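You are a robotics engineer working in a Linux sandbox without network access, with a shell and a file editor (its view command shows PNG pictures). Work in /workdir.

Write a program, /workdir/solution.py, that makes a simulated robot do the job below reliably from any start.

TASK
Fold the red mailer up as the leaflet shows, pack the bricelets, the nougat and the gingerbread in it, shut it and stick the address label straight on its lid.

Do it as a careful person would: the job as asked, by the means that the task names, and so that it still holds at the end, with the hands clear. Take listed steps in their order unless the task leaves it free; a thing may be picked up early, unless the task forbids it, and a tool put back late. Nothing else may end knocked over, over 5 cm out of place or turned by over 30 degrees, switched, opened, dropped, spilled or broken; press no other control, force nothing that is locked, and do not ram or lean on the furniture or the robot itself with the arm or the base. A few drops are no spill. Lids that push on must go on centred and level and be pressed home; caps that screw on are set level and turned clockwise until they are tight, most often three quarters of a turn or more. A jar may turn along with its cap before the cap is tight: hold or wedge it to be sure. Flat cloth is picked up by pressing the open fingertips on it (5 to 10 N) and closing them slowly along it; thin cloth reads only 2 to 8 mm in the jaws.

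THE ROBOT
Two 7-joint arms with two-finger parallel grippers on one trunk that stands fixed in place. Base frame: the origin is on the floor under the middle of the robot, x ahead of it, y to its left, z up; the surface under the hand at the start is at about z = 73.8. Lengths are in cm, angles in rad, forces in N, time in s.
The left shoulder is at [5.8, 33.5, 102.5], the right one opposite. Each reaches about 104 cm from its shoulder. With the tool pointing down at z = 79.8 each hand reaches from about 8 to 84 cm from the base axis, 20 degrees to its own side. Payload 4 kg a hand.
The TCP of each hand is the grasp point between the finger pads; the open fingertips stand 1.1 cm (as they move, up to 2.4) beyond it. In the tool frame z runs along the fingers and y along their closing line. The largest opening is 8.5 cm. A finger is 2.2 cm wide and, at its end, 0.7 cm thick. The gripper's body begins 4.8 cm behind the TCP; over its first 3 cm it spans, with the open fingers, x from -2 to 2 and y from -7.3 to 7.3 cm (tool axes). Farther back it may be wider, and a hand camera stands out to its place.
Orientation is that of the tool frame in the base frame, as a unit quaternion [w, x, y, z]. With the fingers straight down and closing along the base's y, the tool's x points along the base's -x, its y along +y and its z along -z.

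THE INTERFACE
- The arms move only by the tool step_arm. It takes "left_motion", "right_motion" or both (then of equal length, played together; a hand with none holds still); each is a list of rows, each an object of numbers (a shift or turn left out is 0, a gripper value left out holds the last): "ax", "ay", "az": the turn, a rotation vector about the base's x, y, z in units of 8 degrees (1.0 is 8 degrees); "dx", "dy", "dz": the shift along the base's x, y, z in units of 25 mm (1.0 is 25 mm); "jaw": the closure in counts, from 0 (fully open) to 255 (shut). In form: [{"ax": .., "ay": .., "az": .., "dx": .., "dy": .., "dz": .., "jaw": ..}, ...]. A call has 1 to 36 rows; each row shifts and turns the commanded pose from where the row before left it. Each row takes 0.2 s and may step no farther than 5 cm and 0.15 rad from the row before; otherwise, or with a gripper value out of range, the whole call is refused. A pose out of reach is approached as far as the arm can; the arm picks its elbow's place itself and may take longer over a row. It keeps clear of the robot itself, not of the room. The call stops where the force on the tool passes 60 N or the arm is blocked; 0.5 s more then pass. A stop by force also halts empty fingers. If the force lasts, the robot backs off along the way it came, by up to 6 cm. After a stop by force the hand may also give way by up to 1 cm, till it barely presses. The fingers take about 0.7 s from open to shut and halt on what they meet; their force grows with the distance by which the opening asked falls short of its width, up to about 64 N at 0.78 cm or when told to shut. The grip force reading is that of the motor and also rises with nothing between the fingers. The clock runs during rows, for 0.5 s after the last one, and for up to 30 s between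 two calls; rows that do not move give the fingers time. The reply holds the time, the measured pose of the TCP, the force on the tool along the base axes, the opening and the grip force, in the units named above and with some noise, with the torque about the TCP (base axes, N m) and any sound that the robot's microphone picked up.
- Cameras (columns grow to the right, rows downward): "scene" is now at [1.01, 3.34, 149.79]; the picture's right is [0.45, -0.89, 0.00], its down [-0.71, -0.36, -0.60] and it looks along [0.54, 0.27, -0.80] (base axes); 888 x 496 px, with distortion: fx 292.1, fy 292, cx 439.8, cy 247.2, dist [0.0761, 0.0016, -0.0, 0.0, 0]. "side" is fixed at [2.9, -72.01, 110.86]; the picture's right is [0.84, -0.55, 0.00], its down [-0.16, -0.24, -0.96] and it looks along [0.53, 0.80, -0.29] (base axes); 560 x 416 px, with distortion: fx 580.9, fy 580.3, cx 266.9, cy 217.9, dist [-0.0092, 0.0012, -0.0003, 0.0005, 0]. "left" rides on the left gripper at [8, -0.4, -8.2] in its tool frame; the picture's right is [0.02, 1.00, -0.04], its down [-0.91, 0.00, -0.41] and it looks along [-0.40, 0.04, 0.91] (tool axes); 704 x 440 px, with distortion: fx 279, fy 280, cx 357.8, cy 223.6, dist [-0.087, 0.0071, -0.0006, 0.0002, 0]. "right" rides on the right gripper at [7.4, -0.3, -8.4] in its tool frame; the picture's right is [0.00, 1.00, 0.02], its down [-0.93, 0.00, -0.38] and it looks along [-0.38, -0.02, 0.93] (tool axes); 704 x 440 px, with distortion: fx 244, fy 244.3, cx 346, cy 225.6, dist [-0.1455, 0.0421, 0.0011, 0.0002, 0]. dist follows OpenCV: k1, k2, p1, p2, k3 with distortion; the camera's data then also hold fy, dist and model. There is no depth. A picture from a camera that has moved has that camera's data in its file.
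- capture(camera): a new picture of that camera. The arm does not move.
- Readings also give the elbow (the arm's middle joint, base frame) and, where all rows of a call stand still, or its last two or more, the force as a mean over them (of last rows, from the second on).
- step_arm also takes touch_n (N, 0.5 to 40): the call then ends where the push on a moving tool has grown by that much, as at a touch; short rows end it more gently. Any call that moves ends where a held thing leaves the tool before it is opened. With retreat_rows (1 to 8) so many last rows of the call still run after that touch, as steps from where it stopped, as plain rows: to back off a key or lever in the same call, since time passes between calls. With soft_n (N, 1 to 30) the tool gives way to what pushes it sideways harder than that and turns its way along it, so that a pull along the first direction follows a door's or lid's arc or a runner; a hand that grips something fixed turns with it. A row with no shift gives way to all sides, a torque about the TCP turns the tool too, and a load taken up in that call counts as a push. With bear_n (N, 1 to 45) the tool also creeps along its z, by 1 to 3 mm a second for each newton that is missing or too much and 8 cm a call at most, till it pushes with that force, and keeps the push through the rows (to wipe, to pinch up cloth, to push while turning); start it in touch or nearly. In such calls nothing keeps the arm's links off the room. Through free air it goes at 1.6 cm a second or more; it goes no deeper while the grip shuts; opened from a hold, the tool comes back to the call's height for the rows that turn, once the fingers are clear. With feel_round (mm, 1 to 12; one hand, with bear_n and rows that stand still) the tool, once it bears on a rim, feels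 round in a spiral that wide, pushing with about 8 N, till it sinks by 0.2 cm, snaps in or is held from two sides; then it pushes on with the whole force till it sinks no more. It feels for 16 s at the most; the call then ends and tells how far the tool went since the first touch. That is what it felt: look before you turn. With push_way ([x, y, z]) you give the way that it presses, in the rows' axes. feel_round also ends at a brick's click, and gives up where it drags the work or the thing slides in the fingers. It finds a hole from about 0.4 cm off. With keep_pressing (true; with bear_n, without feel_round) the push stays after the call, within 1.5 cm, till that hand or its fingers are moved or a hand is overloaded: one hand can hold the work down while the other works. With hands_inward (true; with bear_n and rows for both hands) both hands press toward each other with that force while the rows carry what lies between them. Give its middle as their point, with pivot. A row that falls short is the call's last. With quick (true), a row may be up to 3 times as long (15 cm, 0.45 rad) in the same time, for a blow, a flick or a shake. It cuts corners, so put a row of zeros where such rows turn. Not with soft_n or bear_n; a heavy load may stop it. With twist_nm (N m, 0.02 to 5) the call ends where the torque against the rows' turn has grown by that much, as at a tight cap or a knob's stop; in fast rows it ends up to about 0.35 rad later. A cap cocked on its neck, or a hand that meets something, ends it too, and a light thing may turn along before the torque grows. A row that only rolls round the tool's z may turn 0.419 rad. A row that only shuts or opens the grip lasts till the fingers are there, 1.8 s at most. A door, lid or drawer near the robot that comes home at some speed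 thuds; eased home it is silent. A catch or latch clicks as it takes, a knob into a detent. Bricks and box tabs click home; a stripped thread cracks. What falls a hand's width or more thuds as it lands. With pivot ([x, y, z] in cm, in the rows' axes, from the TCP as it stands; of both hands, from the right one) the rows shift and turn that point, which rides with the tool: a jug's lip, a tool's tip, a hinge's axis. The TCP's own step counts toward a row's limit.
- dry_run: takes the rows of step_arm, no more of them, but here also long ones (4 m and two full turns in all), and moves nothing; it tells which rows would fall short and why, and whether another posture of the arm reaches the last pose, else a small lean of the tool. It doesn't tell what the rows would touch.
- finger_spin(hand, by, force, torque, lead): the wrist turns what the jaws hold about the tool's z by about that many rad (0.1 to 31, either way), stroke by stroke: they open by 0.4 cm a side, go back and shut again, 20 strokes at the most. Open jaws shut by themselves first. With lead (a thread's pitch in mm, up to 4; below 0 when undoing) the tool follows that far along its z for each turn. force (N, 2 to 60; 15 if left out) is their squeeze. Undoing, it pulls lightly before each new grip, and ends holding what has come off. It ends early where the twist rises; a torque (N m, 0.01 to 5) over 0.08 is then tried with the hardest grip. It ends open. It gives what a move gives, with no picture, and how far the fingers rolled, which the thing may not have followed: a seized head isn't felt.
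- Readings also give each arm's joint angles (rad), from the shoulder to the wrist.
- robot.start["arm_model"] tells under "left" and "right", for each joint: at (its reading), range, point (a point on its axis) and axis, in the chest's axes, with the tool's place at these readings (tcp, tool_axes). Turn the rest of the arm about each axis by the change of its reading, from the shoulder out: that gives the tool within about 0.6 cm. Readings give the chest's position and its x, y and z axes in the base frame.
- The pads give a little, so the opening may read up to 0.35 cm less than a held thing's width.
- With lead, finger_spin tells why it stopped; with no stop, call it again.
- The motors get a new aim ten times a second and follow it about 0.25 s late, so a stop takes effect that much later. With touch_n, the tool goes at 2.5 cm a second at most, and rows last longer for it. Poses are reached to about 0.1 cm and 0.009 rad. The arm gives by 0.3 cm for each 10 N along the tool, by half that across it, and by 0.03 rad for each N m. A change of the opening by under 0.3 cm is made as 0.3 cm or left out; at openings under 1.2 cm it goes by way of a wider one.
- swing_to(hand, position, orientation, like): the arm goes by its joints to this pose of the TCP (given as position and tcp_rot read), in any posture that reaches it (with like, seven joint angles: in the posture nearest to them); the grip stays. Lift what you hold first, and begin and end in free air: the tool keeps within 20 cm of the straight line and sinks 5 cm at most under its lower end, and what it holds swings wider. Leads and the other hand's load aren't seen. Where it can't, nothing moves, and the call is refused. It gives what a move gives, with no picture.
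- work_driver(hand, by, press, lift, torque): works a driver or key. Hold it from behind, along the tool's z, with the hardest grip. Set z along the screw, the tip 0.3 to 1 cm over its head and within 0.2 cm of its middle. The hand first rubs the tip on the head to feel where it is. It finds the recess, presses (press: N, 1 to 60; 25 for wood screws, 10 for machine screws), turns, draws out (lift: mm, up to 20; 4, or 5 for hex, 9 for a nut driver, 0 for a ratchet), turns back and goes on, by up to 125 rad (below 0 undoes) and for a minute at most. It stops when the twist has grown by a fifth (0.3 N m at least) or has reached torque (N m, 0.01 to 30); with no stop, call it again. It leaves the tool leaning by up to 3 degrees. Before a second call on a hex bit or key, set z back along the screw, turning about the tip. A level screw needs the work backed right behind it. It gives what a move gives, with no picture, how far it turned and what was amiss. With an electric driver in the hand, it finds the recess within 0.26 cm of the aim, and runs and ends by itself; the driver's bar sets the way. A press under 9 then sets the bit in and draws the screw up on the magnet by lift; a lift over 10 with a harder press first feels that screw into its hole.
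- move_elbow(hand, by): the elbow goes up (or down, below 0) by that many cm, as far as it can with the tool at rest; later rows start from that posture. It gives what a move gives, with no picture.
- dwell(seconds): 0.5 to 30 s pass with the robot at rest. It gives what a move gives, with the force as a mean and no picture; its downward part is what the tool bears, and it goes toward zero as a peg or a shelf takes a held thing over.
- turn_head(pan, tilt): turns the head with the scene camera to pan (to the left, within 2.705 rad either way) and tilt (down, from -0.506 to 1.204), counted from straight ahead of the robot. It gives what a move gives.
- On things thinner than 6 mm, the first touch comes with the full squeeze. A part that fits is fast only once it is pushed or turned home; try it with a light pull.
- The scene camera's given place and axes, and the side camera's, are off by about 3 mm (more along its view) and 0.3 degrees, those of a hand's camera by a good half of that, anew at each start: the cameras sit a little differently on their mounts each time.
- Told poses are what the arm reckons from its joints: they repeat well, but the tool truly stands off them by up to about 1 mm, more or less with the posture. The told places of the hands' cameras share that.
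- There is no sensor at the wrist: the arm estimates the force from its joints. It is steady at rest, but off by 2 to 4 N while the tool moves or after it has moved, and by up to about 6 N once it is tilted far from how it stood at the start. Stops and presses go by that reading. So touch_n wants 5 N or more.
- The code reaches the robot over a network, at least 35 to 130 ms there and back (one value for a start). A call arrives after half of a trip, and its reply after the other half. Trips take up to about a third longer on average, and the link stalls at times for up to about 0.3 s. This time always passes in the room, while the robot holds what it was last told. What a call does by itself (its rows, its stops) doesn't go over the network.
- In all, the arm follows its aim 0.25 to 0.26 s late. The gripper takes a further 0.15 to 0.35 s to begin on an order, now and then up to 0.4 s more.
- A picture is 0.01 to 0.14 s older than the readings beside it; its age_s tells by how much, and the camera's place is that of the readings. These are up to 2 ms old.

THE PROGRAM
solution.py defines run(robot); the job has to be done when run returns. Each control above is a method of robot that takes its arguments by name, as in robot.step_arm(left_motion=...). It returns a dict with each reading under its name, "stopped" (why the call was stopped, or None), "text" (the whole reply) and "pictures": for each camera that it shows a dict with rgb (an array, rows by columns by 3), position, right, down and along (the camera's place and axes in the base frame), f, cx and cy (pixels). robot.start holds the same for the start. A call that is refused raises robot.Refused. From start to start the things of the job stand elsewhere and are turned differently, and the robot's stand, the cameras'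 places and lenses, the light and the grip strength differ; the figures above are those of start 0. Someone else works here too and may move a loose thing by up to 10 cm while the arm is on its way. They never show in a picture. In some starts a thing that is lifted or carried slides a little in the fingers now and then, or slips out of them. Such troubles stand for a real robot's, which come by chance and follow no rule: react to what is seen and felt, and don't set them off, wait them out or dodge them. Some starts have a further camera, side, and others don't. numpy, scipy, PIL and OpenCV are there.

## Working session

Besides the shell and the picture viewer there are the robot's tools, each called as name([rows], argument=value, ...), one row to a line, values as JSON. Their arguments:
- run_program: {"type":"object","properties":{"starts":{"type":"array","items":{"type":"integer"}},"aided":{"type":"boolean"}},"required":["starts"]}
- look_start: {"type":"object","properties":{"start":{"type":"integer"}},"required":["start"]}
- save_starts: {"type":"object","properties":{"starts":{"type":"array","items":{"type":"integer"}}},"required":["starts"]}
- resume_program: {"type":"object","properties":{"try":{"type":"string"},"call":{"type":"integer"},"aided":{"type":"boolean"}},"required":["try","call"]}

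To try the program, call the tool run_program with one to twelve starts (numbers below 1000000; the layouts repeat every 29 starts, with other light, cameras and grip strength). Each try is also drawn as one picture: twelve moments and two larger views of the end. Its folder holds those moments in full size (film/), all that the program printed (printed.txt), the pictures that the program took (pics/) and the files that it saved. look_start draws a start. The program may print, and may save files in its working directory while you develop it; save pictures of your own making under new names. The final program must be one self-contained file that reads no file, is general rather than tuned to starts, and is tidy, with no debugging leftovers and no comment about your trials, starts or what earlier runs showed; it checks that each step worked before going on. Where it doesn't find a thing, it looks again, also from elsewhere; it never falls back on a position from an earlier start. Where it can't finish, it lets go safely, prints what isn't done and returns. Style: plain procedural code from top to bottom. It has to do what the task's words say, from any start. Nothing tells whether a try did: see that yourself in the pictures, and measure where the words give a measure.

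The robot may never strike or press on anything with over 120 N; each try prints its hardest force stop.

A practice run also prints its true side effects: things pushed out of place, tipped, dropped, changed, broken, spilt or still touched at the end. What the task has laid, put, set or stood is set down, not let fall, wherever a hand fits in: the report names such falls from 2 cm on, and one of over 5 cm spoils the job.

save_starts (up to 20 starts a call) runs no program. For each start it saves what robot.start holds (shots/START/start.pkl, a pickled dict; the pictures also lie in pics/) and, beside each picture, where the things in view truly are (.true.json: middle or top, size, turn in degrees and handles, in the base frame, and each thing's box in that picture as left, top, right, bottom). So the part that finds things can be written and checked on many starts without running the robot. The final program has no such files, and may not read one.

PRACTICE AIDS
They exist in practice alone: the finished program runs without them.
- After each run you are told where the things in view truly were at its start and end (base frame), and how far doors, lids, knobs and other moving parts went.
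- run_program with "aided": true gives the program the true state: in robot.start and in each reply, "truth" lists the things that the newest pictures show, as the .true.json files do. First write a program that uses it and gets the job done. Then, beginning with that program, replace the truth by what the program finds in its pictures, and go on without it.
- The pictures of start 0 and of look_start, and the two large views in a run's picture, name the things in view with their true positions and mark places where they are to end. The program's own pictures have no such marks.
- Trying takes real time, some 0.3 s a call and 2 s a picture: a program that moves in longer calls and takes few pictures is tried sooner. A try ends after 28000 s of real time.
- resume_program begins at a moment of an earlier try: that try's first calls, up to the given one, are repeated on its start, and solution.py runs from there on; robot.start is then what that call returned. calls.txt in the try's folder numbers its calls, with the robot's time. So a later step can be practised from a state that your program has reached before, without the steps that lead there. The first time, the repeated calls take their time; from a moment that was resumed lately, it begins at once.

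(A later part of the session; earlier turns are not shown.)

```bash
cd /workdir && cat src/b_vision.py src/c_find.py
```

```text
# ---------------------------------------------------------------- seeing

def robot_spheres():
    """Spheres (x, y, z, radius) that cover both arms."""
    spheres = []
    for side in SIDES:
        tcp, tool = pose(side)
        half, tip = gap(side) / 2, finger_length(gap(side))
        parts = [(0, 0, -7, 3.2), (0, 0, -11, 4.6), (-3.5, 0, -10.3, 3.5), (8.4, 0, -10, 3), (5, 0, -16, 6.3)]
        parts += [(0, 0, z, 5.3) for z in span(-16, -31, 4)]
        for k in (-1, 1):
            parts += [(0, k * (half + 0.6), tip - back, 1.5) for back in (0.8, 2, 3.2)]
            parts += [(0, k * (half + 1.6), tip - 5.2, 2.6), (0, k * (4 + half / 5), -6.3, 3.1)]
        spheres += [(*(tcp + tool @ part[:3]), part[3]) for part in np.array(parts)]
        elbow = vec(*state.readings[HAND[side] + "_elbow"])
        for end in (tcp - 31 * tool[:, 2], shoulder(side)):
            spheres += [(*point, 6) for point in np.linspace(elbow, end, 10)]
    return np.array(spheres)


def look(*cameras):
    """New pictures, each with its camera's name and the arms' places."""
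    views = []
    for camera in cameras:
        name = HAND.get(camera, camera)
        view = dict(state.robot.capture(camera=name)["pictures"][name])
        view.update(name=name, rgb=np.asarray(view["rgb"], np.float32), spheres=robot_spheres())
        views.append(view)
    return views


def camera_pose(view, mounts):
    """The camera's place and axes, corrected for how it sits on its mount."""
    error = vec(*[mounts.get((view["name"], k), 0) for k in range(6)])
    axes = unit([view["right"], view["down"], view["along"]]).T
    return vec(*view["position"]) + axes @ error[:3], axes @ cv2.Rodrigues(np.radians(error[3:]))[0]


def sample(view, image, points):
    """An image's values at points of the camera frame, and whether they lie inside the picture."""
    depth = np.maximum(points[..., 2], 1e-3)
    x, y = points[..., 0] / depth, points[..., 1] / depth
    k1, k2, p1, p2, k3 = view.get("dist", np.zeros(5))
    r = np.minimum(x * x + y * y, 9)
    gain = 1 + r * (k1 + r * (k2 + r * k3))
    column = view["cx"] + view["f"] * (x * gain + 2 * p1 * x * y + p2 * (r + 2 * x * x))
    line = view["cy"] + view.get("fy", view["f"]) * (y * gain + p1 * (r + 2 * y * y) + 2 * p2 * x * y)
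    inside = (r < 3) & (1 + r * (3 * k1 + r * (5 * k2 + r * 7 * k3)) > 0.2)
    inside &= (column > 1) & (column < image.shape[1] - 2) & (line > 1) & (line < image.shape[0] - 2)
    return map_coordinates(image, [line, column], order=1, mode="nearest"), inside


def hidden(view, points):
    """Whether an arm stands before these points of the camera frame."""
    eye, axes = camera_pose(view, state.mounts)
    centres, radii = (view["spheres"][:, :3] - eye) @ axes, view["spheres"][:, 3]
    tangents = (centres ** 2).sum(1) - radii ** 2
    along = unit(points) @ centres.T
    nearer = along - radii < np.linalg.norm(points, axis=-1, keepdims=True)
    return ((tangents > 4) & (along > 0) & (along ** 2 > tangents) & nearer).any(-1)


def seen_at(view, image, points):
    """An image's values at points of the base frame; zero where the camera cannot see them."""
    eye, axes = camera_pose(view, state.mounts)
    points = (points - eye) @ axes
    values, inside = sample(view, image, points)
    return values * (inside & ~hidden(view, points))


def edges_in(view, polygons, mounts):
    """The polygons' edges in the camera frame: starts, ends, and inward normals of their planes of sight."""
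    eye, axes = camera_pose(view, mounts)
    starts = (np.vstack(polygons) - eye) @ axes
    ends = (np.vstack([part for p in polygons for part in (p[1:], p[:1])]) - eye) @ axes
    middles = (np.repeat([p.mean(0) for p in polygons], [len(p) for p in polygons], 0) - eye) @ axes
    normals = unit(np.cross(starts, ends))
    return starts, ends, normals * np.sign((normals * middles).sum(1, keepdims=True))


def covered(points, polygons, normals):
    """Whether the lines of sight through these points meet one of the convex polygons."""
    within = normals @ points.T > 0
    return np.any([part.all(0) for part in np.split(within, np.cumsum([len(p) for p in polygons])[:-1])], 0)


def match_area(views, colour, shape, guesses, spread, reach):
    """Moves a shape until it covers most of its colour and least of anything else."""
    middle = np.vstack(shape(guesses[0])).mean(0)
    grid = np.stack(np.meshgrid(*[np.linspace(-reach, reach, 81)] * 2), -1).reshape(-1, 2)
    samples = []
    for view in views:
        eye, axes = camera_pose(view, state.mounts)
        centre = (middle - eye) @ axes
        points = centre + grid @ frame(centre, (1, 0.4, 0))[:, :2].T
        values, inside = sample(view, colour(view), points)
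        inside &= ~hidden(view, 1.5 * points)
        samples.append((points[inside], values[inside]))

    def worth(place, guess):
        polygons = shape(place)
        total = -sum(((place[key] - guess[key]) / spread[key]) ** 2 for key in spread)
        for view, (points, values) in zip(views, samples):
            total += values[covered(points, polygons, edges_in(view, polygons, state.mounts)[2])].sum()
        return total

    results = []
    for guess in sorted(guesses, key=lambda g: -worth(g, g))[:3]:
        place, best = guess, worth(guess, guess)
        for size in (1, 1, 0.5, 0.5, 0.25, 0.25, 0.12):
            for key in spread:
                for sign in (-1, 1):
                    while True:
                        trial = {**place, key: place[key] + sign * size * spread[key]}
                        value = worth(trial, guess)
                        if value <= best:
                            break
                        place, best = trial, value
        results.append((best, place))
    return max(results, key=lambda result: result[0])[1]


def outline_offsets(view, image, polygons, mounts, reach):
    """Points along a shape's outline (edge, part of it, outward direction), and how far outside them its colour ends."""
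    starts, ends, normals = edges_in(view, polygons, mounts)
    counts = np.ceil(np.linalg.norm(ends - starts, axis=1) / 0.7).astype(int)
    edge = np.repeat(np.arange(len(counts)), counts)
    part = np.concatenate([(np.arange(n) + 0.5) / n for n in counts])[:, None]
    points, outward = starts[edge] + part * (ends - starts)[edge], -normals[edge]
    free = covered(points - 0.4 * outward, polygons, normals) & sample(view, image, points)[1]
    for away in (0.1, 0.7):
        free &= ~covered(points + away * outward, polygons, normals) & ~hidden(view, points + away * outward)
    points, outward = points[free], outward[free]
    steps = span(-reach - 0.5, reach + 0.5, 0.05)
    profiles, inside = sample(view, image, points[:, None] + steps[:, None] * outward[:, None])
    falls = np.maximum(-gaussian_filter1d(profiles, 2, order=1), 0) * inside
    peaks = steps[np.argmax(falls / (1 + (steps / reach) ** 2), 1)]
    falls = falls * (abs(steps - peaks[:, None]) < 0.45)
    offsets = falls @ steps / (falls.sum(1) + 1e-9)
    return edge[free], part[free], outward, np.where(falls.sum(1) > 0.6, offsets, np.inf)


def match_outline(views, colour, shape, guess, spread, reaches=(1.5, 1.0, 0.6, 0.4)):
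    """Lays a shape's outline exactly on its colour's edges. 'fit' is the share of the outline found there."""
    images = [colour(view) for view in views]
    place, keys = dict(guess), list(spread)
    for reach in reaches:
        trials = [place] + [{**place, key: place[key] + 0.01 * spread[key]} for key in keys]
        shapes = [shape(trial) for trial in trials]
        slopes, offsets = [], []
        for view, image in zip(views, images):
            edge, part, outward, offset = outline_offsets(view, image, shapes[0], {**state.mounts, **place}, reach)
            edges = [edges_in(view, polygons, {**state.mounts, **trial}) for trial, polygons in zip(trials, shapes)]
            moved = np.array([((a + part * (b - a)) * outward).sum(1) for a, b in ((e[0][edge], e[1][edge]) for e in edges)])
            slopes.append(100 * (moved[1:] - moved[0]).T)
            offsets.append(offset)
        slopes, offsets = np.vstack(slopes), np.concatenate(offsets)
        count = len(offsets)
        slopes, offsets = slopes[np.isfinite(offsets)], offsets[np.isfinite(offsets)]
        strayed = vec(*[(place[key] - guess[key]) / spread[key] for key in keys])
        change = np.zeros(len(keys))
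        for _ in range(6):
            weights = 10 / (1 + ((offsets - slopes @ change) / (0.6 * reach)) ** 2) ** 2
            change = np.linalg.solve((slopes.T * weights) @ slopes + np.eye(len(keys)), (slopes.T * weights) @ offsets - strayed)
        place.update({key: place[key] + step * spread[key] for key, step in zip(keys, change)})
        place["fit"] = (abs(offsets - slopes @ change) < 0.3).sum() / max(count, 20)
    return place


def placed(place, points):
    return np.asarray(points, float) @ turn(UP, place["yaw"]).T + vec(place["x"], place["y"], place["z"])


def shifted(place, shift, **changes):
    return {**place, **dict(zip("xyz", placed(place, shift))), **changes}


def apart(a, b):
    return np.hypot(a["x"] - b["x"], a["y"] - b["y"])


def rectangle(place):
    u, v = place["length"] / 2, place["width"] / 2
    return [placed(place, [(-u, -v, 0), (u, -v, 0), (u, v, 0), (-u, v, 0)])]


def level(z):
    """A half-centimetre grid of points over the table, at height z."""
    return np.stack(np.meshgrid(span(15, 95, 0.5), span(-70, 70, 0.5), [z]), -1)[:, :, 0]


def densest(points, values, size):
    """The point of such a grid with the highest values round it."""
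    x, y, z = points.reshape(-1, 3)[np.argmax(cv2.GaussianBlur(values.astype(np.float32), (0, 0), 2 * size))]
    return {"x": x, "y": y, "z": z}


def ratio(a, b, middle, width):
    """From -1 to 1 as a / b passes the middle value."""
    return np.clip(np.log((a + 3) / (b + 3) / middle) / width, -1, 1)


def channels(view):
    return cv2.split(cv2.GaussianBlur(view["rgb"], (0, 0), 0.6))


def red(view):
    r, g, _ = channels(view)
    return ratio(r, g, 1.66, 0.25)


def green(view):
    r, g, b = channels(view)
    return np.minimum(ratio(g, r, 1.1, 0.15), ratio(g, b, 1.0, 0.1))


def blue(view):
    r, g, b = channels(view)
    return np.minimum(ratio(b, r, 1.2, 0.3), ratio(b, g, 1.02, 0.15))


def pale_at(place):
    """The colour of a pale rectangle: nearer in brightness to its inside than to what lies round it."""
    def pale(view):
        _, g, b = channels(view)
        corners = rectangle(place)[0]
        rim = np.vstack([np.linspace(a, b, 20) for a, b in zip(corners, np.roll(corners, 1, 0))]) - corners.mean(0)
        inner = seen_at(view, g + b, corners.mean(0) + 0.7 * rim)
        outer = seen_at(view, g + b, corners.mean(0) + rim + 3 * unit(rim))
        inner, outer = np.percentile(inner, 80) + 1, np.percentile(outer, 80) + 1
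        return ratio(g + b, max(inner, 1.2 * outer) + outer, 0.5, 0.12)
    return pale


# ---------------------------------------------------------------- the mailer's shape

def across(*rows):
    """A symmetric outline from its right half."""
    return list(rows) + [(-u, v) for u, v in reversed(rows)]


def mailer_panels():
    """Each panel of the flat blank: the panel it hangs on, a point and the axis of its crease, its outline."""
    panels = {
        "floor": (None, (0, 0), X, across((9.3, -5.85), (9.3, 5.85))),
        "front": ("floor", (0, -5.85), -X, across((9.07, -12.95), (9.07, -5.85))),
        "back": ("floor", (0, 5.85), X, across((9.07, 5.85), (9.07, 13.05))),
        "lid": ("back", (0, 13.05), X, across((8.5, 13.05), (8.5, 24.45))),
        "tuck": ("lid", (0, 24.45), X, across((8.05, 24.45), (8, 29.3), (7.45, 30.6), (6.1, 31.15))),
    }
    ear = [(9.07, 6.1), (14.45, 6.2), (14.45, 11.25), (11.9, 12.7), (9.07, 12.85)]
    wing = [(8.5, 13.3), (10.3, 13.65), (12.55, 15.15), (14.8, 18), (14.8, 21.7), (8.5, 24.1)]
    for side in SIDES:
        for name, parent, u, outline in (
                ("front ear", "front", 9.07, [(u, -v) for u, v in ear]),
                ("back ear", "back", 9.07, ear),
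                ("wing", "lid", 8.5, wing),
                ("outer", "floor", 9.3, [(9.3, -5.85), (16.5, -5.85), (16.5, 5.85), (9.3, 5.85)]),
                ("top", ("outer", side), 16.5, [(16.5, -5.6), (17, -5.6), (17, 5.6), (16.5, 5.6)]),
                ("inner", ("top", side), 17, [(17, -5.6), (24, -5.25), (24, 5.25), (17, 5.6)])):
            panels[name, side] = (parent, (side * u, 0), -side * Y, [(side * a, b) for a, b in outline])
    return {name: (parent, vec(*point, CARD / 2), axis, np.array([(*p, CARD / 2) for p in outline]))
            for name, (parent, point, axis, outline) in panels.items()}


PANELS = mailer_panels()


def mailer(place):
    """The panels' outlines in the base frame, for a place and the creases' angles."""
    poses = {None: (turn(UP, place["yaw"]), vec(place["x"], place["y"], place["z"]))}
    polygons = []
    for name, (parent, point, axis, outline) in PANELS.items():
        axes, origin = poses[parent]
        folded = axes @ turn(axis, place.get(name, 0))
        poses[name] = folded, origin + (axes - folded) @ point
        polygons.append(outline @ folded.T + poses[name][1])
    return polygons


# ---------------------------------------------------------------- finding things

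CARTONS = {"bricelets": (12.5, 5.2), "nougat": (11.5, 4.0), "gingerbread": (10.0, 5.5)}
COLOURS = {"nougat": green, "gingerbread": blue}
CARTON_HEIGHT = 1.6
FEEDER_HEIGHT = 7.5
BAND = 1.7


def local(place, points):
    """Base-frame points in a place's own frame."""
    return (np.asarray(points) - placed(place, (0, 0, 0))) @ turn(UP, place["yaw"])


def on_table(points):
    """Whether points lie over the table's free part, in front of the leaflet."""
    points = local(state.edge, points)
    return (abs(points[..., 0]) < 54) & (points[..., 1] > 0) & (points[..., 1] < 44 + 6 * (abs(points[..., 0]) > 28))


def paleness(view, points):
    """How much brighter than the table round it each grid point is."""
    _, g, b = channels(view)
    bright = seen_at(view, (g + b) / 2, points)
    usable = on_table(points) & (bright > 0) & (seen_at(view, red(view), points) < -0.5)
    weight = usable.astype(np.float32)
    for _ in range(3):
        table = cv2.GaussianBlur(bright * weight, (0, 0), 16) / (cv2.GaussianBlur(weight, (0, 0), 16) + 1e-6) + 1
        weight = (usable & (abs(bright / table - 1) < 0.2)).astype(np.float32)
    return np.where(usable, bright / table - 1, 0)


def find_blank(view):
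    points = level(state.table)
    spot = densest(points, np.maximum(seen_at(view, red(view), points), 0), 9)
    guesses = [{**spot, "x": spot["x"] + 5 * sin(yaw), "y": spot["y"] - 5 * cos(yaw), "yaw": yaw, **dict.fromkeys(PANELS, 0)}
               for yaw in range(-270, 90, 15)]
    spread = {"x": 3, "y": 3, "yaw": 10}
    return match_outline([view], red, mailer, match_area([view], red, mailer, guesses, spread, 40), {**spread, "z": 1})


def find_edge(view, blank):
    """The table's front edge: the first long line before the mailer where the picture turns darker."""
    depths = span(8, 30, 0.25)
    grid = np.stack(np.meshgrid(-depths, span(-50, 50, 1), [0]), -1)[:, :, 0][..., [1, 0, 2]]
    image = sum(channels(view)) * (red(view) < -0.3)
    yaws = span(-105, -75, 0.5)
    falls = []
    for yaw in yaws:
        bright = seen_at(view, image, placed({**blank, "yaw": yaw}, grid))
        seen = (bright[:, :-3] > 0) & (bright[:, 3:] > 0)
        falls.append((ratio(bright[:, :-3], bright[:, 3:], 1, 0.2) * seen).sum(0) / (seen.sum(0) + 10))
    falls = np.array(falls)
    first = np.argmax(falls.max(0) > min(0.4, 0.85 * falls.max()))
    best, depth = np.unravel_index(np.argmax(falls[:, first:first + 8]), falls[:, first:first + 8].shape)
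    x, y, z = placed({**blank, "yaw": yaws[best]}, (0, 0.6 - depths[first + depth], 0))
    return {"x": x, "y": y, "z": z, "yaw": yaws[best], "fit": 1.8 * falls.max()}


def spot_carton(name, view):
    """A carton's rough place from one picture."""
    points = level(state.table + CARTON_HEIGHT)
    length, width = CARTONS[name]
    colour = COLOURS.get(name)
    values = seen_at(view, colour(view), points) if colour else 3 * paleness(view, points)
    away = np.linalg.norm(local(state.label, points)[..., :2] - (0, 3), axis=-1) > 16
    guess = {**densest(points, np.clip(values, 0, 1) * on_table(points) * away, 2.5), "length": length, "width": width}
    colour = colour or pale_at({**guess, "yaw": 0, "length": 6, "width": 6})
    guesses = [{**guess, "yaw": yaw} for yaw in range(0, 180, 15)]
    return measure_carton(name, view, match_area([view], colour, rectangle, guesses, {"x": 2, "y": 2, "yaw": 10}, 12))


def measure_carton(name, view, guess):
    colour = COLOURS.get(name) or pale_at(guess)
    place = match_outline([view], colour, rectangle, guess, {"x": 1, "y": 1, "yaw": 10, "length": 0.8, "width": 0.4})
    a, b, c, d = rectangle(place)[0]
    filled = (seen_at(view, colour(view), np.linspace(np.linspace(a, b, 25), np.linspace(d, c, 25), 15)) > 0).mean()
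    sized = np.allclose((place["length"], place["width"]), CARTONS[name], rtol=0.1, atol=1.2)
    return {**place, "fit": place["fit"] * (filled > 0.3) * sized}


def spot_label(view):
    """The label's white part, found with the red band and the dark feeder behind it."""
    points = level(state.table + FEEDER_HEIGHT)
    pale = np.clip(paleness(view, points), -0.5, 0.5).astype(np.float32)
    redness = (seen_at(view, red(view), points) > 0).astype(np.float32)
    offsets = np.stack(np.meshgrid(span(-12, 12, 0.5), span(-12, 12, 0.5), [0]), -1)[:, :, 0]
    results = []
    for yaw in range(-180, 1, 6):
        u, v, _ = np.moveaxis(offsets @ turn(UP, yaw), -1, 0)
        white, band, feeder = [1.0 * ((abs(u) < 5) & (v > a) & (v < b)) for a, b in ((-3.7, 3.7), (3.7, 5.5), (5.5, 10))]
        scores = cv2.filter2D(pale, -1, white - feeder) + cv2.filter2D(redness, -1, 2 * band - feeder)
        results.append((scores.max(), yaw, *points.reshape(-1, 3)[np.argmax(scores)]))
    _, yaw, x, y, z = max(results)
    return measure_label([view], {"x": x, "y": y, "z": z, "yaw": yaw, "length": 10, "width": 9.1 - BAND})


def measure_label(views, guess):
    spread = {"x": 2, "y": 2, "yaw": 20}
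    place = match_area(views, pale_at(guess), rectangle, [guess], spread, 12)
    return match_outline(views, pale_at(place), rectangle, place, {**spread, "z": 0.05, "length": 0.2, "width": 0.2})
```

```bash
cd /workdir && cat src/d_prep.py src/f_fold.py
```

```text
def locate(creases=None, hands=(), others=({},)):
    """Measures the mailer's place and these creases' angles anew; others are states that it may be in as well."""
    spread = {"x": 1.5, "y": 1.5, "yaw": 4, **(creases or {})}
    guesses = [{**box, "x": box["x"] + dx, "y": box["y"] + dy}
               for box in ({**state.box, **other} for other in others) for dx in (0, -6, 6) for dy in (0, -6, 6)]
    for cameras, least in ((hands, 0.6), (SIDES, 0.4)):
        views = look("scene", *cameras)
        place = match_outline(views, red, mailer, match_area(views, red, mailer, guesses, spread, 36), spread)
        if place["fit"] > least:
            moved = apart(place, state.box) + abs(place["yaw"] - state.box["yaw"]) / 6
            state.box = place
            work_at(place)
            return moved
    raise Trouble("the mailer is not seen as it should be")


# ---------------------------------------------------------------- getting ready

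def go_home():
    move({side: [home(side)] for side in SIDES})


def look_round(find, what):
    """Looks for a thing with the head's camera, then with the head turned, then with the hands' cameras."""
    for pan, camera in ((0, "scene"), (0.35, "scene"), (-0.35, "scene"), (0, LEFT), (0, RIGHT)):
        if pan:
            read(state.robot.turn_head(pan=pan, tilt=1.0))
        view = look(camera)[0]
        if pan:
            read(state.robot.turn_head(pan=0, tilt=1.0))
        place = find(view)
        if place["fit"] > 0.6:
            return place
    raise Trouble(f"the {what} is not in sight")


def calibrate():
    """Feels the table's height and finds, on the flat blank, how the cameras sit on their mounts."""
    for _ in range(3):
        state.box = look_round(find_blank, "mailer")
        x, y, z = placed(state.box, (0, 5, 0))
        work_at({"x": min(x, 58), "y": y, "z": z, "yaw": -90})
        views = []
        for u, v, height, camera in ((14, -3, 27, 180), (12, 0, 17, 90), (13, 6, 24, 0)):
            move({side: [at((side * u, v, height), down(side * camera), OPEN)] for side in SIDES})
            views += look(*SIDES)
        side = LEFT if y > 0 else RIGHT
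        work_at(state.box)
        move({side: [at((side * 2, 0, 12), down(0), OPEN)], -side: [home(-side)]})
        go(side, at((side * 2, 0, 3), down(0), OPEN))
        touched = go(side, at((side * 2, 0, -2.5), down(0), OPEN), step=0.2, touch_n=8)
        height = state.origin[2] + fingertips(side)[2] - CARD
        go(side, here(side, (0, 0, 12)), home(side))
        if touched and locate() < 0.3:
            spread = {(name, k): size * error for name, size in (("scene", 1), ("left", 0.6), ("right", 0.6))
                      for k, error in enumerate((0.3, 0.3, 0.8, 0.3, 0.3, 0.3))}
            guess = {**state.box, "z": height, **dict.fromkeys(spread, 0)}
            place = match_outline(views + look("scene"), red, mailer, guess, {"x": 3, "y": 3, "yaw": 10, **spread},
                                  (2.5, 1.5, 1.0, 0.6, 0.4))
            if place["fit"] > 0.7:
                state.mounts = {key: place.pop(key) for key in spread}
                state.box, state.table = place, height
                return
    raise Trouble("the flat mailer could not be measured")


def survey():
    read(state.robot.turn_head(pan=0, tilt=1.0))
    state.aim = {side: (*pose(side), OPEN) for side in SIDES}
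    for side in sorted(SIDES, key=lambda s: abs(pose(s)[0][1])):
        swing_home(side)
    calibrate()
    state.edge = look_round(lambda view: find_edge(view, state.box), "table's edge")
    state.label = look_round(spot_label, "label")
    state.cartons = {name: look_round(lambda view: spot_carton(name, view), name) for name in CARTONS}


def choose_places():
    """Where to start the fold over the table's edge and where to go on: clear of the feeder, midway between the arms."""
    edge = state.edge
    feeder = local(edge, placed(state.label, [(u, v, 0) for u in (-6, 6) for v in (-2, 10.6)]))[:, 0].max()
    cartons = min(local(edge, rectangle(carton)[0])[:, 0].min() for carton in state.cartons.values())
    middle, depth, _ = local(edge, (53, 0, 0))
    u = max(feeder + 29.5, np.clip(cartons - 26.5, middle - 6, middle))
    state.overhang = dict(zip("xyz", placed(edge, (u, 8.5, 0))), yaw=edge["yaw"])
    state.pulled = shifted(state.overhang, (0, np.clip(37 - state.overhang["x"], -8, 0), 0))
    state.bench = dict(zip("xyz", placed(edge, (u, np.clip(depth, 10, 26), 0))), yaw=-90)


def next_push(box):
    """Where the next push takes the blank toward the table's edge, and the point and outward direction that each hand pushes at."""
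    u, v, _ = local(state.overhang, placed(box, (0, 0, 0)))
    yaw = wrap(box["yaw"] - state.overhang["yaw"])
    spots = {side: (vec(side * 15.9, 5.85, 0), Y) for side in SIDES}
    if v > 1 and abs(yaw) < 3 * v:
        u, v, yaw = u + v * sin(yaw / 2), 0, 0
    elif v > 1 and yaw > 0:
        u, v = u + v * sin(yaw) / cos(yaw), 0
    elif abs(yaw) > 4:
        spots = {side: (vec(side * 14.45, -7.6 if side * yaw > 0 else 9.6, 0), side * X) for side in SIDES}
        pivot = np.clip(np.clip(u / sin(yaw), *(v - vec(6.5, -1)) / (1 - cos(yaw))), -4, 16)
        u, v, yaw = u - pivot * sin(yaw), v - pivot * (1 - cos(yaw)), 0
    else:
        return None, None
    return dict(zip("xyz", placed(state.overhang, (u, v, 0))), yaw=state.overhang["yaw"] + yaw), spots


def way_to(goal, start):
    """Places on the arc from one place to another."""
    yaw, shift = wrap(goal["yaw"] - start["yaw"]) + 1e-6, local(start, placed(goal, (0, 0, 0)))
    return [dict(zip("xyz", placed(start, turn(UP, (f - 1) * yaw / 2) @ shift * sin(f * yaw / 2) / sin(yaw / 2))),
                 yaw=start["yaw"] + f * yaw) for f in span(0, 1, 0.1)]


def distance_to(polygons):
    """A function that tells how near a rectangle comes to these polygons, seen from above."""
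    free = np.ones((400, 400), np.uint8)
    for polygon in polygons:
        cv2.fillConvexPoly(free, np.round(2 * polygon[:, :2] + (100, 200)).astype(np.int32), 0)
    distances = cv2.distanceTransform(free, cv2.DIST_L2, 5) / 2

    def distance(place):
        corners = rectangle(place)[0][:, :2]
        cells = np.round(2 * np.linspace(corners, np.roll(corners, 1, 0), 12) + (100, 200)).astype(int).clip(0, 399)
        return distances[cells[..., 1], cells[..., 0]].min()
    return distance


def make_room():
    """Sets aside the cartons that lie on the blank or in its way."""
    choose_places()
    way = [state.box]
    while goal := next_push(way[-1])[0]:
        way += way_to(goal, way[-1])
    way += way_to(state.overhang, way[-1])
    swept = [panel for place in way for panel in mailer(place)]
    flaps = {"length": 49, "width": 12}
    swept += [rectangle({**place, "length": 36, "width": 20})[0] for place in way]
    swept += rectangle({**state.overhang, **flaps, "width": 34})
    swept += [rectangle({**place, **flaps})[0] for place in way_to(state.bench, state.overhang)]
    from_mailer = distance_to(swept)
    for name in CARTONS:
        for _ in range(4):
            carton = state.cartons[name]
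            if from_mailer(carton) > 1:
                break
            from_others = distance_to_others(name)
            spots = [{**carton, "x": carton["x"] + dx, "y": carton["y"] + dy, "yaw": yaw, "cost": np.hypot(dx, dy) + cost}
                     for dx in range(-12, 30, 2) for dy in range(-24, 1, 2) for yaw, cost in ((carton["yaw"], 0), (0, 5))]
            spots = (spot for spot in sorted(spots, key=lambda s: s["cost"])
                     if from_mailer(spot) > 3 and from_others(spot) > 3.5 and on_table(rectangle(spot)[0] - 4 * X).all())
            spot = next(spots, None)
            if spot is None:
                break
            set_aside(name, spot)


# ---------------------------------------------------------------- front and back walls

OPEN_BOX = {"back": 4, "lid": 5, "tuck": 3}


def pinching(side):
    return 0.08 < gap(side) < 0.5


def slide_blank():
    """Pushes the flat blank by its edges, with the fingertips' narrow sides, until it lies square over the table's edge."""
    def pushing(places, height, away):
        paths = {side: [] for side in SIDES}
        for place in places:
            work_at(place)
            for side, (point, outward) in spots.items():
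                paths[side].append(at(point + (1.1 + away) * outward + height * UP, down(-90 * outward[0], -0.07 * outward[0])))
        return paths

    for _ in range(8):
        goal, spots = next_push(state.box)
        if goal is None:
            return
        way = way_to(goal, state.box)
        move(pushing(way[:1], 9, 0.8))
        move(pushing(way[:1], 1, 0.8))
        if locate() < 0.6:
            move(pushing(way[:1], -0.25, 0.8), step=0.5)
            move(pushing(way, -0.25, -0.15), step=0.4)
            move(pushing(way[-1:], 0.3, 0.6), step=0.5)
        move({side: [here(side, (0, 0, 9))] for side in SIDES})
        locate(others=[{}] + way[2::2])
    raise Trouble("the blank does not follow the hands")


def press_floor(side):
    """Slides the blank over the table's edge and sets a hand's open fingertips firmly on its floor."""
    locate()
    for _ in range(3):
        slide_blank()
        go(side, *[at((side * 3.8, 2.5, z), down(0), OPEN) for z in (8, 0.6)])
        if locate() < 0.7:
            return press(side, 18)
        go(side, here(side, (0, 0, 8)))
    raise Trouble("the blank does not stay in place")


def wall_grip(side):
    return down(-side * 90, side * 0.45)


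def hook_tool(side):
    return down(180, side * 0.1, -0.35)


def swung(side, angle, radius=11.8):
    """The hand on the front wall, with the floor swung up by that angle about its back crease."""
    wall = np.interp(angle, [90, 150], [90, 115])
    point = (side * 5, 5.85 - radius * cos(angle) - 4.2 * cos(wall), 0.1 + radius * sin(angle) + 4.2 * sin(wall))
    return at(point, turn(X, 90 - wall) @ wall_grip(side))


def choose_holder():
    """The hand that takes the front wall: the one that reaches better both under it and over the lid."""
    def margin(side):
        work_at(state.pulled)
        far = leeway(side, swung(side, 150))
        work_at(state.overhang)
        near = leeway(side, at((side * 6, -15.2, -2), hook_tool(side)))
        return near if far > -1 else min(near, far)
    state.holder = max(SIDES, key=margin)


def pinch_front(side, opening, lead):
    """Takes the front wall from above and stands it upright; it may lean outward by the lead."""
    tool = wall_grip(side)
    go(side, at((side * 7.5, -5.85 - lead, 9.5), tool, opening), at((side * 5, -5.85 - lead, 4.3), tool, opening))
    for first in (opening, 2, 2):
        go(side, *[at((side * 5, -5.85 - lead * g / opening, 4.3), tool, g) for g in span(first, 0, 1)])
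        wait(0.5)
        if pinching(side) and np.linalg.norm(force(side)) < 9:
            state.box["front"] = 90
            return True
    leave_front(side)
    return False


def leave_front(side):
    go(side, here(side, opening=4))
    go(side, here(side, (side * 3, 0, 8)))


def hook_front(side, angle):
    """Gets a fingertip under the front wall at that angle, creases the wall past upright and takes hold of it."""
    tool, u = hook_tool(side), side * 6
    below = [at((u, -13.6, -2.9), tool), at((u, -13, -3.1), tool)] if angle == 0 else []
    arc = [(a, np.interp(a, [0, 30], [6.1, 5.6])) for a in span(angle, 128, 6)]
    go(side, at((u + side * 12, -8, 14), down(180)), at((u, -14.5, 9), down(180)), at((u, -15.2, 2), tool), *below)
    go(side, *[at((u, -6.89 - r * cos(a) - 0.1 * sin(a), r * sin(a) - 0.36), tool) for a, r in arc], step=1)
    go(side, at((u, -11, 4.5), tool), at((u, -12, 9.5), tool))
    return pinch_front(side, OPEN, 2.15)


def raise_front():
    choose_holder()
    press_floor(-state.holder)
    for _ in range(3):
        if hook_front(state.holder, 0):
            return
        locate({"front": 20}, SIDES, ({"front": 0}, {"front": 60}))
    raise Trouble("the front wall did not come up")


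def crease_back():
    """Swings the floor over the pinned lid, far enough for the back wall to stay up, and slides the box to its place."""
    side = state.holder
    go(-side, here(-side, (0, 0, 3)))
    state.box.update(state.pulled)
    work_at(state.box)
    go(side, swung(side, 0, 11.7), step=1)
    pin = down(side * 90, -side * 0.55, -0.15)
    go(-side, at((-side * 6, 29, 4), pin), at((-side * 6, 29, 1), pin))
    press(-side, 22)
    go(side, *[swung(side, a) for a in span(0, 150, 6)])
    go(side, *[swung(side, a) for a in span(150, 90, 8)])
    go(-side, here(-side, (0, 0, 3)), at((-side * 18, 24, 14), pin), at((-side * 30, 16, 22), down(180)))
    go(side, *[swung(side, a, np.interp(a, [0, 20], [11.7, 12])) for a in span(90, 0, 6)])
    creases = {"back": 12, "lid": 5, "tuck": 3}
    locate(creases, others=({"back": 56}, {"back": 20}))
    if not pinching(side) or state.box["back"] < 40:
        raise Trouble("the back wall did not stay up")
    work_at(state.bench)
    go(side, swung(side, 0, 11.7), step=1)
    state.box.update(state.bench)
    locate(creases)


def set_back():
    """Presses the back wall nearly flat onto the floor, so that it springs back no farther than upright."""
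    side = state.holder

    def pushing(angle):
        radius = np.interp(angle, [60, 90, 120], [13, 12, 6.3])
        lean = np.interp(angle, [125, 145], [0.8, 0.2])
        point = (side * np.interp(angle, [90, 145], [9.5, 4.5]), 6.95 + radius * cos(angle), 0.2 + radius * sin(angle))
        return at(point, down(180, side * lean, 0.2))

    pin, tool = down(180, -side * 0.25), down(180, side * 0.8)
    go(-side, at((-side * 22, 1, 8), pin), at((-side * 20.5, 1, 0.6), pin))
    press(-side, 18)
    leave_front(side)
    go(side, at((side * 21, -3, 13), tool), at((side * 21, 17, 9), tool), pushing(state.box["back"] - 17))
    go(side, *[pushing(a) for a in span(state.box["back"] - 17, 161, 6)], step=1.5)
    for _ in range(8):
        wait(2.5)
        if fingertips(side)[2] < 2.6:
            break
    go(side, *[pushing(a) for a in span(161, 70, 5)], step=1.5)
    go(side, at((side * 21, 11, 12), tool), at((side * 21, -3, 13), tool))
    go(-side, at((-side * 20.5, 1, 3), pin), *[at((-side * 18.5, 1.2, z), down(180), OPEN) for z in (3, 0.6)])
    press(-side, 22)
    for _ in range(3):
        locate({**OPEN_BOX, "front": 8, "back": 8}, [side], ({"front": 42, "back": 90}, {"front": 42, "back": 60}))
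        if hook_front(side, 20):
            return go(-side, here(-side, (0, 0, 8)))
    raise Trouble("the front wall could not be taken again")


# ---------------------------------------------------------------- the double side walls

def fold_ears(side):
    """Sweeps both ears of a side well past square, so that they spring back to about square."""
    def behind(end, angle, tool, height, radius=4.0):
        along, normal = vec(side * cos(angle), -end * sin(angle), 0), vec(side * sin(angle), end * cos(angle), 0)
        finger = 0.1 + 1.1 * abs(normal @ tool[:, 0]) + 0.9 * abs(normal @ tool[:, 1])
        return vec(side * 9.07, end * 5.85, height) + radius * along + finger * normal

    def under_wing(angle):
        return down(180, side * np.interp(angle, [60, 125], [1.2, 0.8]), np.interp(angle, [60, 125], [0, -0.45]))

    tool = under_wing(0)
    start = behind(1, 0, tool, 2.3) + vec(side * 0.5, 2.7, 0)
    go(side, at(start - 8 * tool[:, 2] + 12 * UP, tool), at(start - 5 * tool[:, 2], tool), at(start, tool))
    go(side, *[at(behind(1, a, under_wing(a), 2, np.interp(a, [0, 60], [4.5, 4])), under_wing(a))
               for a in span(0, 162, 12)], step=1)
    wait(2)
    tool = under_wing(150)
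    go(side, *[at(behind(1, a, tool, 2), tool) for a in span(162, 75, 12)], at((side * 13, 0, 3), tool), step=1.5)
    tool = down(180, side * 0.35)
    start = behind(-1, -10, tool, 3)
    go(side, at((side * 14, -1, 10), tool), at(start + 7 * UP, tool), at(start, tool))
    go(side, *[at(behind(-1, a, tool, 3), tool) for a in span(0, 162, 12)], step=1)
    wait(2)
    go(side, *[at(behind(-1, a, tool, 3), tool) for a in span(162, 70, 12)], at((side * 14, -3, 10), tool), step=1.5)
    state.box.update({("front ear", side): 88, ("back ear", side): 85})


def stand_back_wall(side):
    """Nudges the back wall upright, or its ear would hold the side wall's top up."""
    tool, pushing = down(180, side * 0.8), down(180, side * 0.8, 0.25)
    aside = at((side * 24, 2, 13), tool)
    go(side, aside)
    for v in (6.4, 5.4, None):
        locate({**OPEN_BOX, "back": 10}, [side])
        if state.box["back"] > 86 or v is None:
            return
        go(side, at((side * 21, 15.5, 12), tool), at((side * 9.5, 15.5, 12), tool))
        go(side, at((side * 9.5, v, 12), pushing), step=1)
        go(side, at((side * 9.5, 10, 12), pushing), step=0.3)
        go(side, at((side * 21, 12, 13), tool), aside)


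def raise_flap(side, first):
    """Tips the box to get a fingertip under the side flap's end, and lifts the flap upright."""
    roll, pivot, lean = (12, 15.5, 20) if first else (14, 9.4, 0)
    tool, pivot, foot = down(180, side * 0.42), vec(-side * pivot, 0, 0), vec(0, -5.85, 0.1)
    rest = state.aim[-side]

    def held(tip, wall):
        tipping, leaning = turn(Y, -side * tip), turn(X, wall)
        tcp = pivot + tipping @ (foot + leaning @ (local(state.box, rest[0]) - foot) - pivot)
        return placed(state.box, tcp), state.axes @ tipping @ leaning @ state.axes.T @ rest[1], 0

    def hook(angle, tip=0, shift=(0, 0, 0)):
        end = pivot + turn(Y, -side * tip) @ (vec(side * (9.3 + 14.55 * cos(angle)), -1.5, 14.55 * sin(angle)) - pivot)
        return at(end + 2.6 * tool[:, 2] + 1.35 * side * np.sign(tool[0, 1]) * tool[:, 1] + shift, tool)

    move({-side: [held(roll, 0)], side: [hook(-3, roll, (side * 1.5, 0, 8))]})
    go(side, hook(-3, roll, (side * 1.5, 0, 0)))
    go(side, hook(-3, roll), step=1)
    parts = span(0, 1, 0.15)
    move({-side: [held(roll * (1 - f), lean * min(1, 3 * f)) for f in parts],
          side: [hook(38 * f, roll * (1 - f)) for f in parts]}, step=1)
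    go(side, *[hook(a) for a in span(38, 88, 4)])
    go(-side, rest)
    locate({("outer", side): 8}, [-side], ({("outer", side): 88}, {("outer", side): 45}, {("outer", side): 0}))
    return state.box["outer", side] > 70


def astride(side, height, opening):
    """The jaws over a side wall, with the outer finger against it."""
    return at((side * 9.5, -1.5, height), down(180), opening, side * np.sign(down(180)[0, 1]))


def roll_in(side):
    """One finger backs the outer wall while the other rolls the inner wall over the ears."""
    tool = down(180, side * 0.42)

    def over(angle, opening):
        radius = np.interp(angle, [0, 90], [4.3, 4.6])
        finger = 0.1 + max(0, 0.7 * cos(angle + 23), 1.35 * cos(angle + 23) - 0.5 * sin(angle + 23))
        u = 9.3 - 0.5 * sin(angle / 2) - radius * sin(angle) + finger * cos(angle)
        z = 7.3 + 0.5 * cos(angle / 2) + radius * cos(angle) + finger * sin(angle)
        return at((side * u, -1.5, z), tool, opening, -side * np.sign(tool[0, 1]))

    go(side, *[over(0, g) for g in span(0, 6.8, 0.5)])
    go(side, *[over(a, 6.8) for a in span(0, 90, 6)])
    go(side, astride(side, 5.2, 4.9), astride(side, 4.5, 4), step=0.15, turn_step=0.04)


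def clamp_side(side):
    """Squeezes the double wall until its tabs have scraped over the floor to their slots, and lets go with a downward drag."""
    go(side, *[astride(side, 4.3, g) for g in span(3.5, 2.1, 0.35)])
    for _ in range(8):
        go(side, astride(side, 2.6, 2), astride(side, 2.6, 1.8))
        go(side, (*astride(side, 2.6, 0.7)[:2], 0))
        for _ in range(3):
            wait(1.5)
            if gap(side) < 0.82:
                go(side, here(side, (0, 0, -0.6)), step=0.3)
                go(side, here(side, opening=0.5))
                return go(side, at((side * 9.1, -1.5, 2.1), down(180), 3))
        go(side, at((side * 9.1, -1.5, 2.6), down(180), 2.5))


def lock_side(side):
    """Presses the double wall's top down until both tabs click home."""
    tool, clicks = down(180), state.clicks
    for _ in range(3):
        clamp_side(side)
        go(side, at((side * 9.1, -1.5, 8.6), tool, 3))
        go(side, at((side * 9, -1.5, 8.2), tool))
        for height in span(7.1, 5.9, 0.3):
            if state.clicks < clicks + 2 and force(side)[2] < 36:
                go(side, at((side * 9, -1.5, height), tool), step=0.3)
        go(side, at((side * 9, -1.5, 9), tool), at((side * 9, -1.5, 10), tool, 5))
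        if state.clicks >= clicks + 2:
            return go(side, at((side * 12, -5, 13), tool, 4), at((side * 22, -5, 14), tool, 4))
        go(side, at((side * 9, -1.5, 4.5), tool, 5))
    raise Trouble("a side wall's tabs did not click home")


def build_side(side, first):
    """Builds one double wall while the other hand holds the front wall."""
    for _ in range(3):
        fold_ears(side)
        stand_back_wall(side)
        if raise_flap(side, first):
            break
        go(side, here(side, (side * 3, -2, 8)))
    else:
        raise Trouble("the side flap did not come up")
    roll_in(side)
    lock_side(side)
    state.box.update({(name, side): 90 for name in ("outer", "top", "inner", "front ear", "back ear")})
    locate(OPEN_BOX, [side])


def first_side():
    build_side(-state.holder, True)


def second_side():
    side = state.holder
    leave_front(side)
    go(side, at((side * 24, -6, 16), down(180)))
    for opening, lead in ((4, 0.35), (6, 1.0), (OPEN, 2.15)):
        state.box["front"] = 86
        locate({**OPEN_BOX, "front": 4}, [-side])
        if pinch_front(-side, opening, lead):
            break
    else:
        raise Trouble("the front wall could not be taken")
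    locate(OPEN_BOX, [side])
    build_side(side, False)
    leave_front(-side)
    move({s: [at((s * 24, -6, 16), down(180)), home(s)] for s in SIDES})
    for s in SIDES:
        swing_home(s)
    state.box["front"] = 89
    locate(OPEN_BOX)
```

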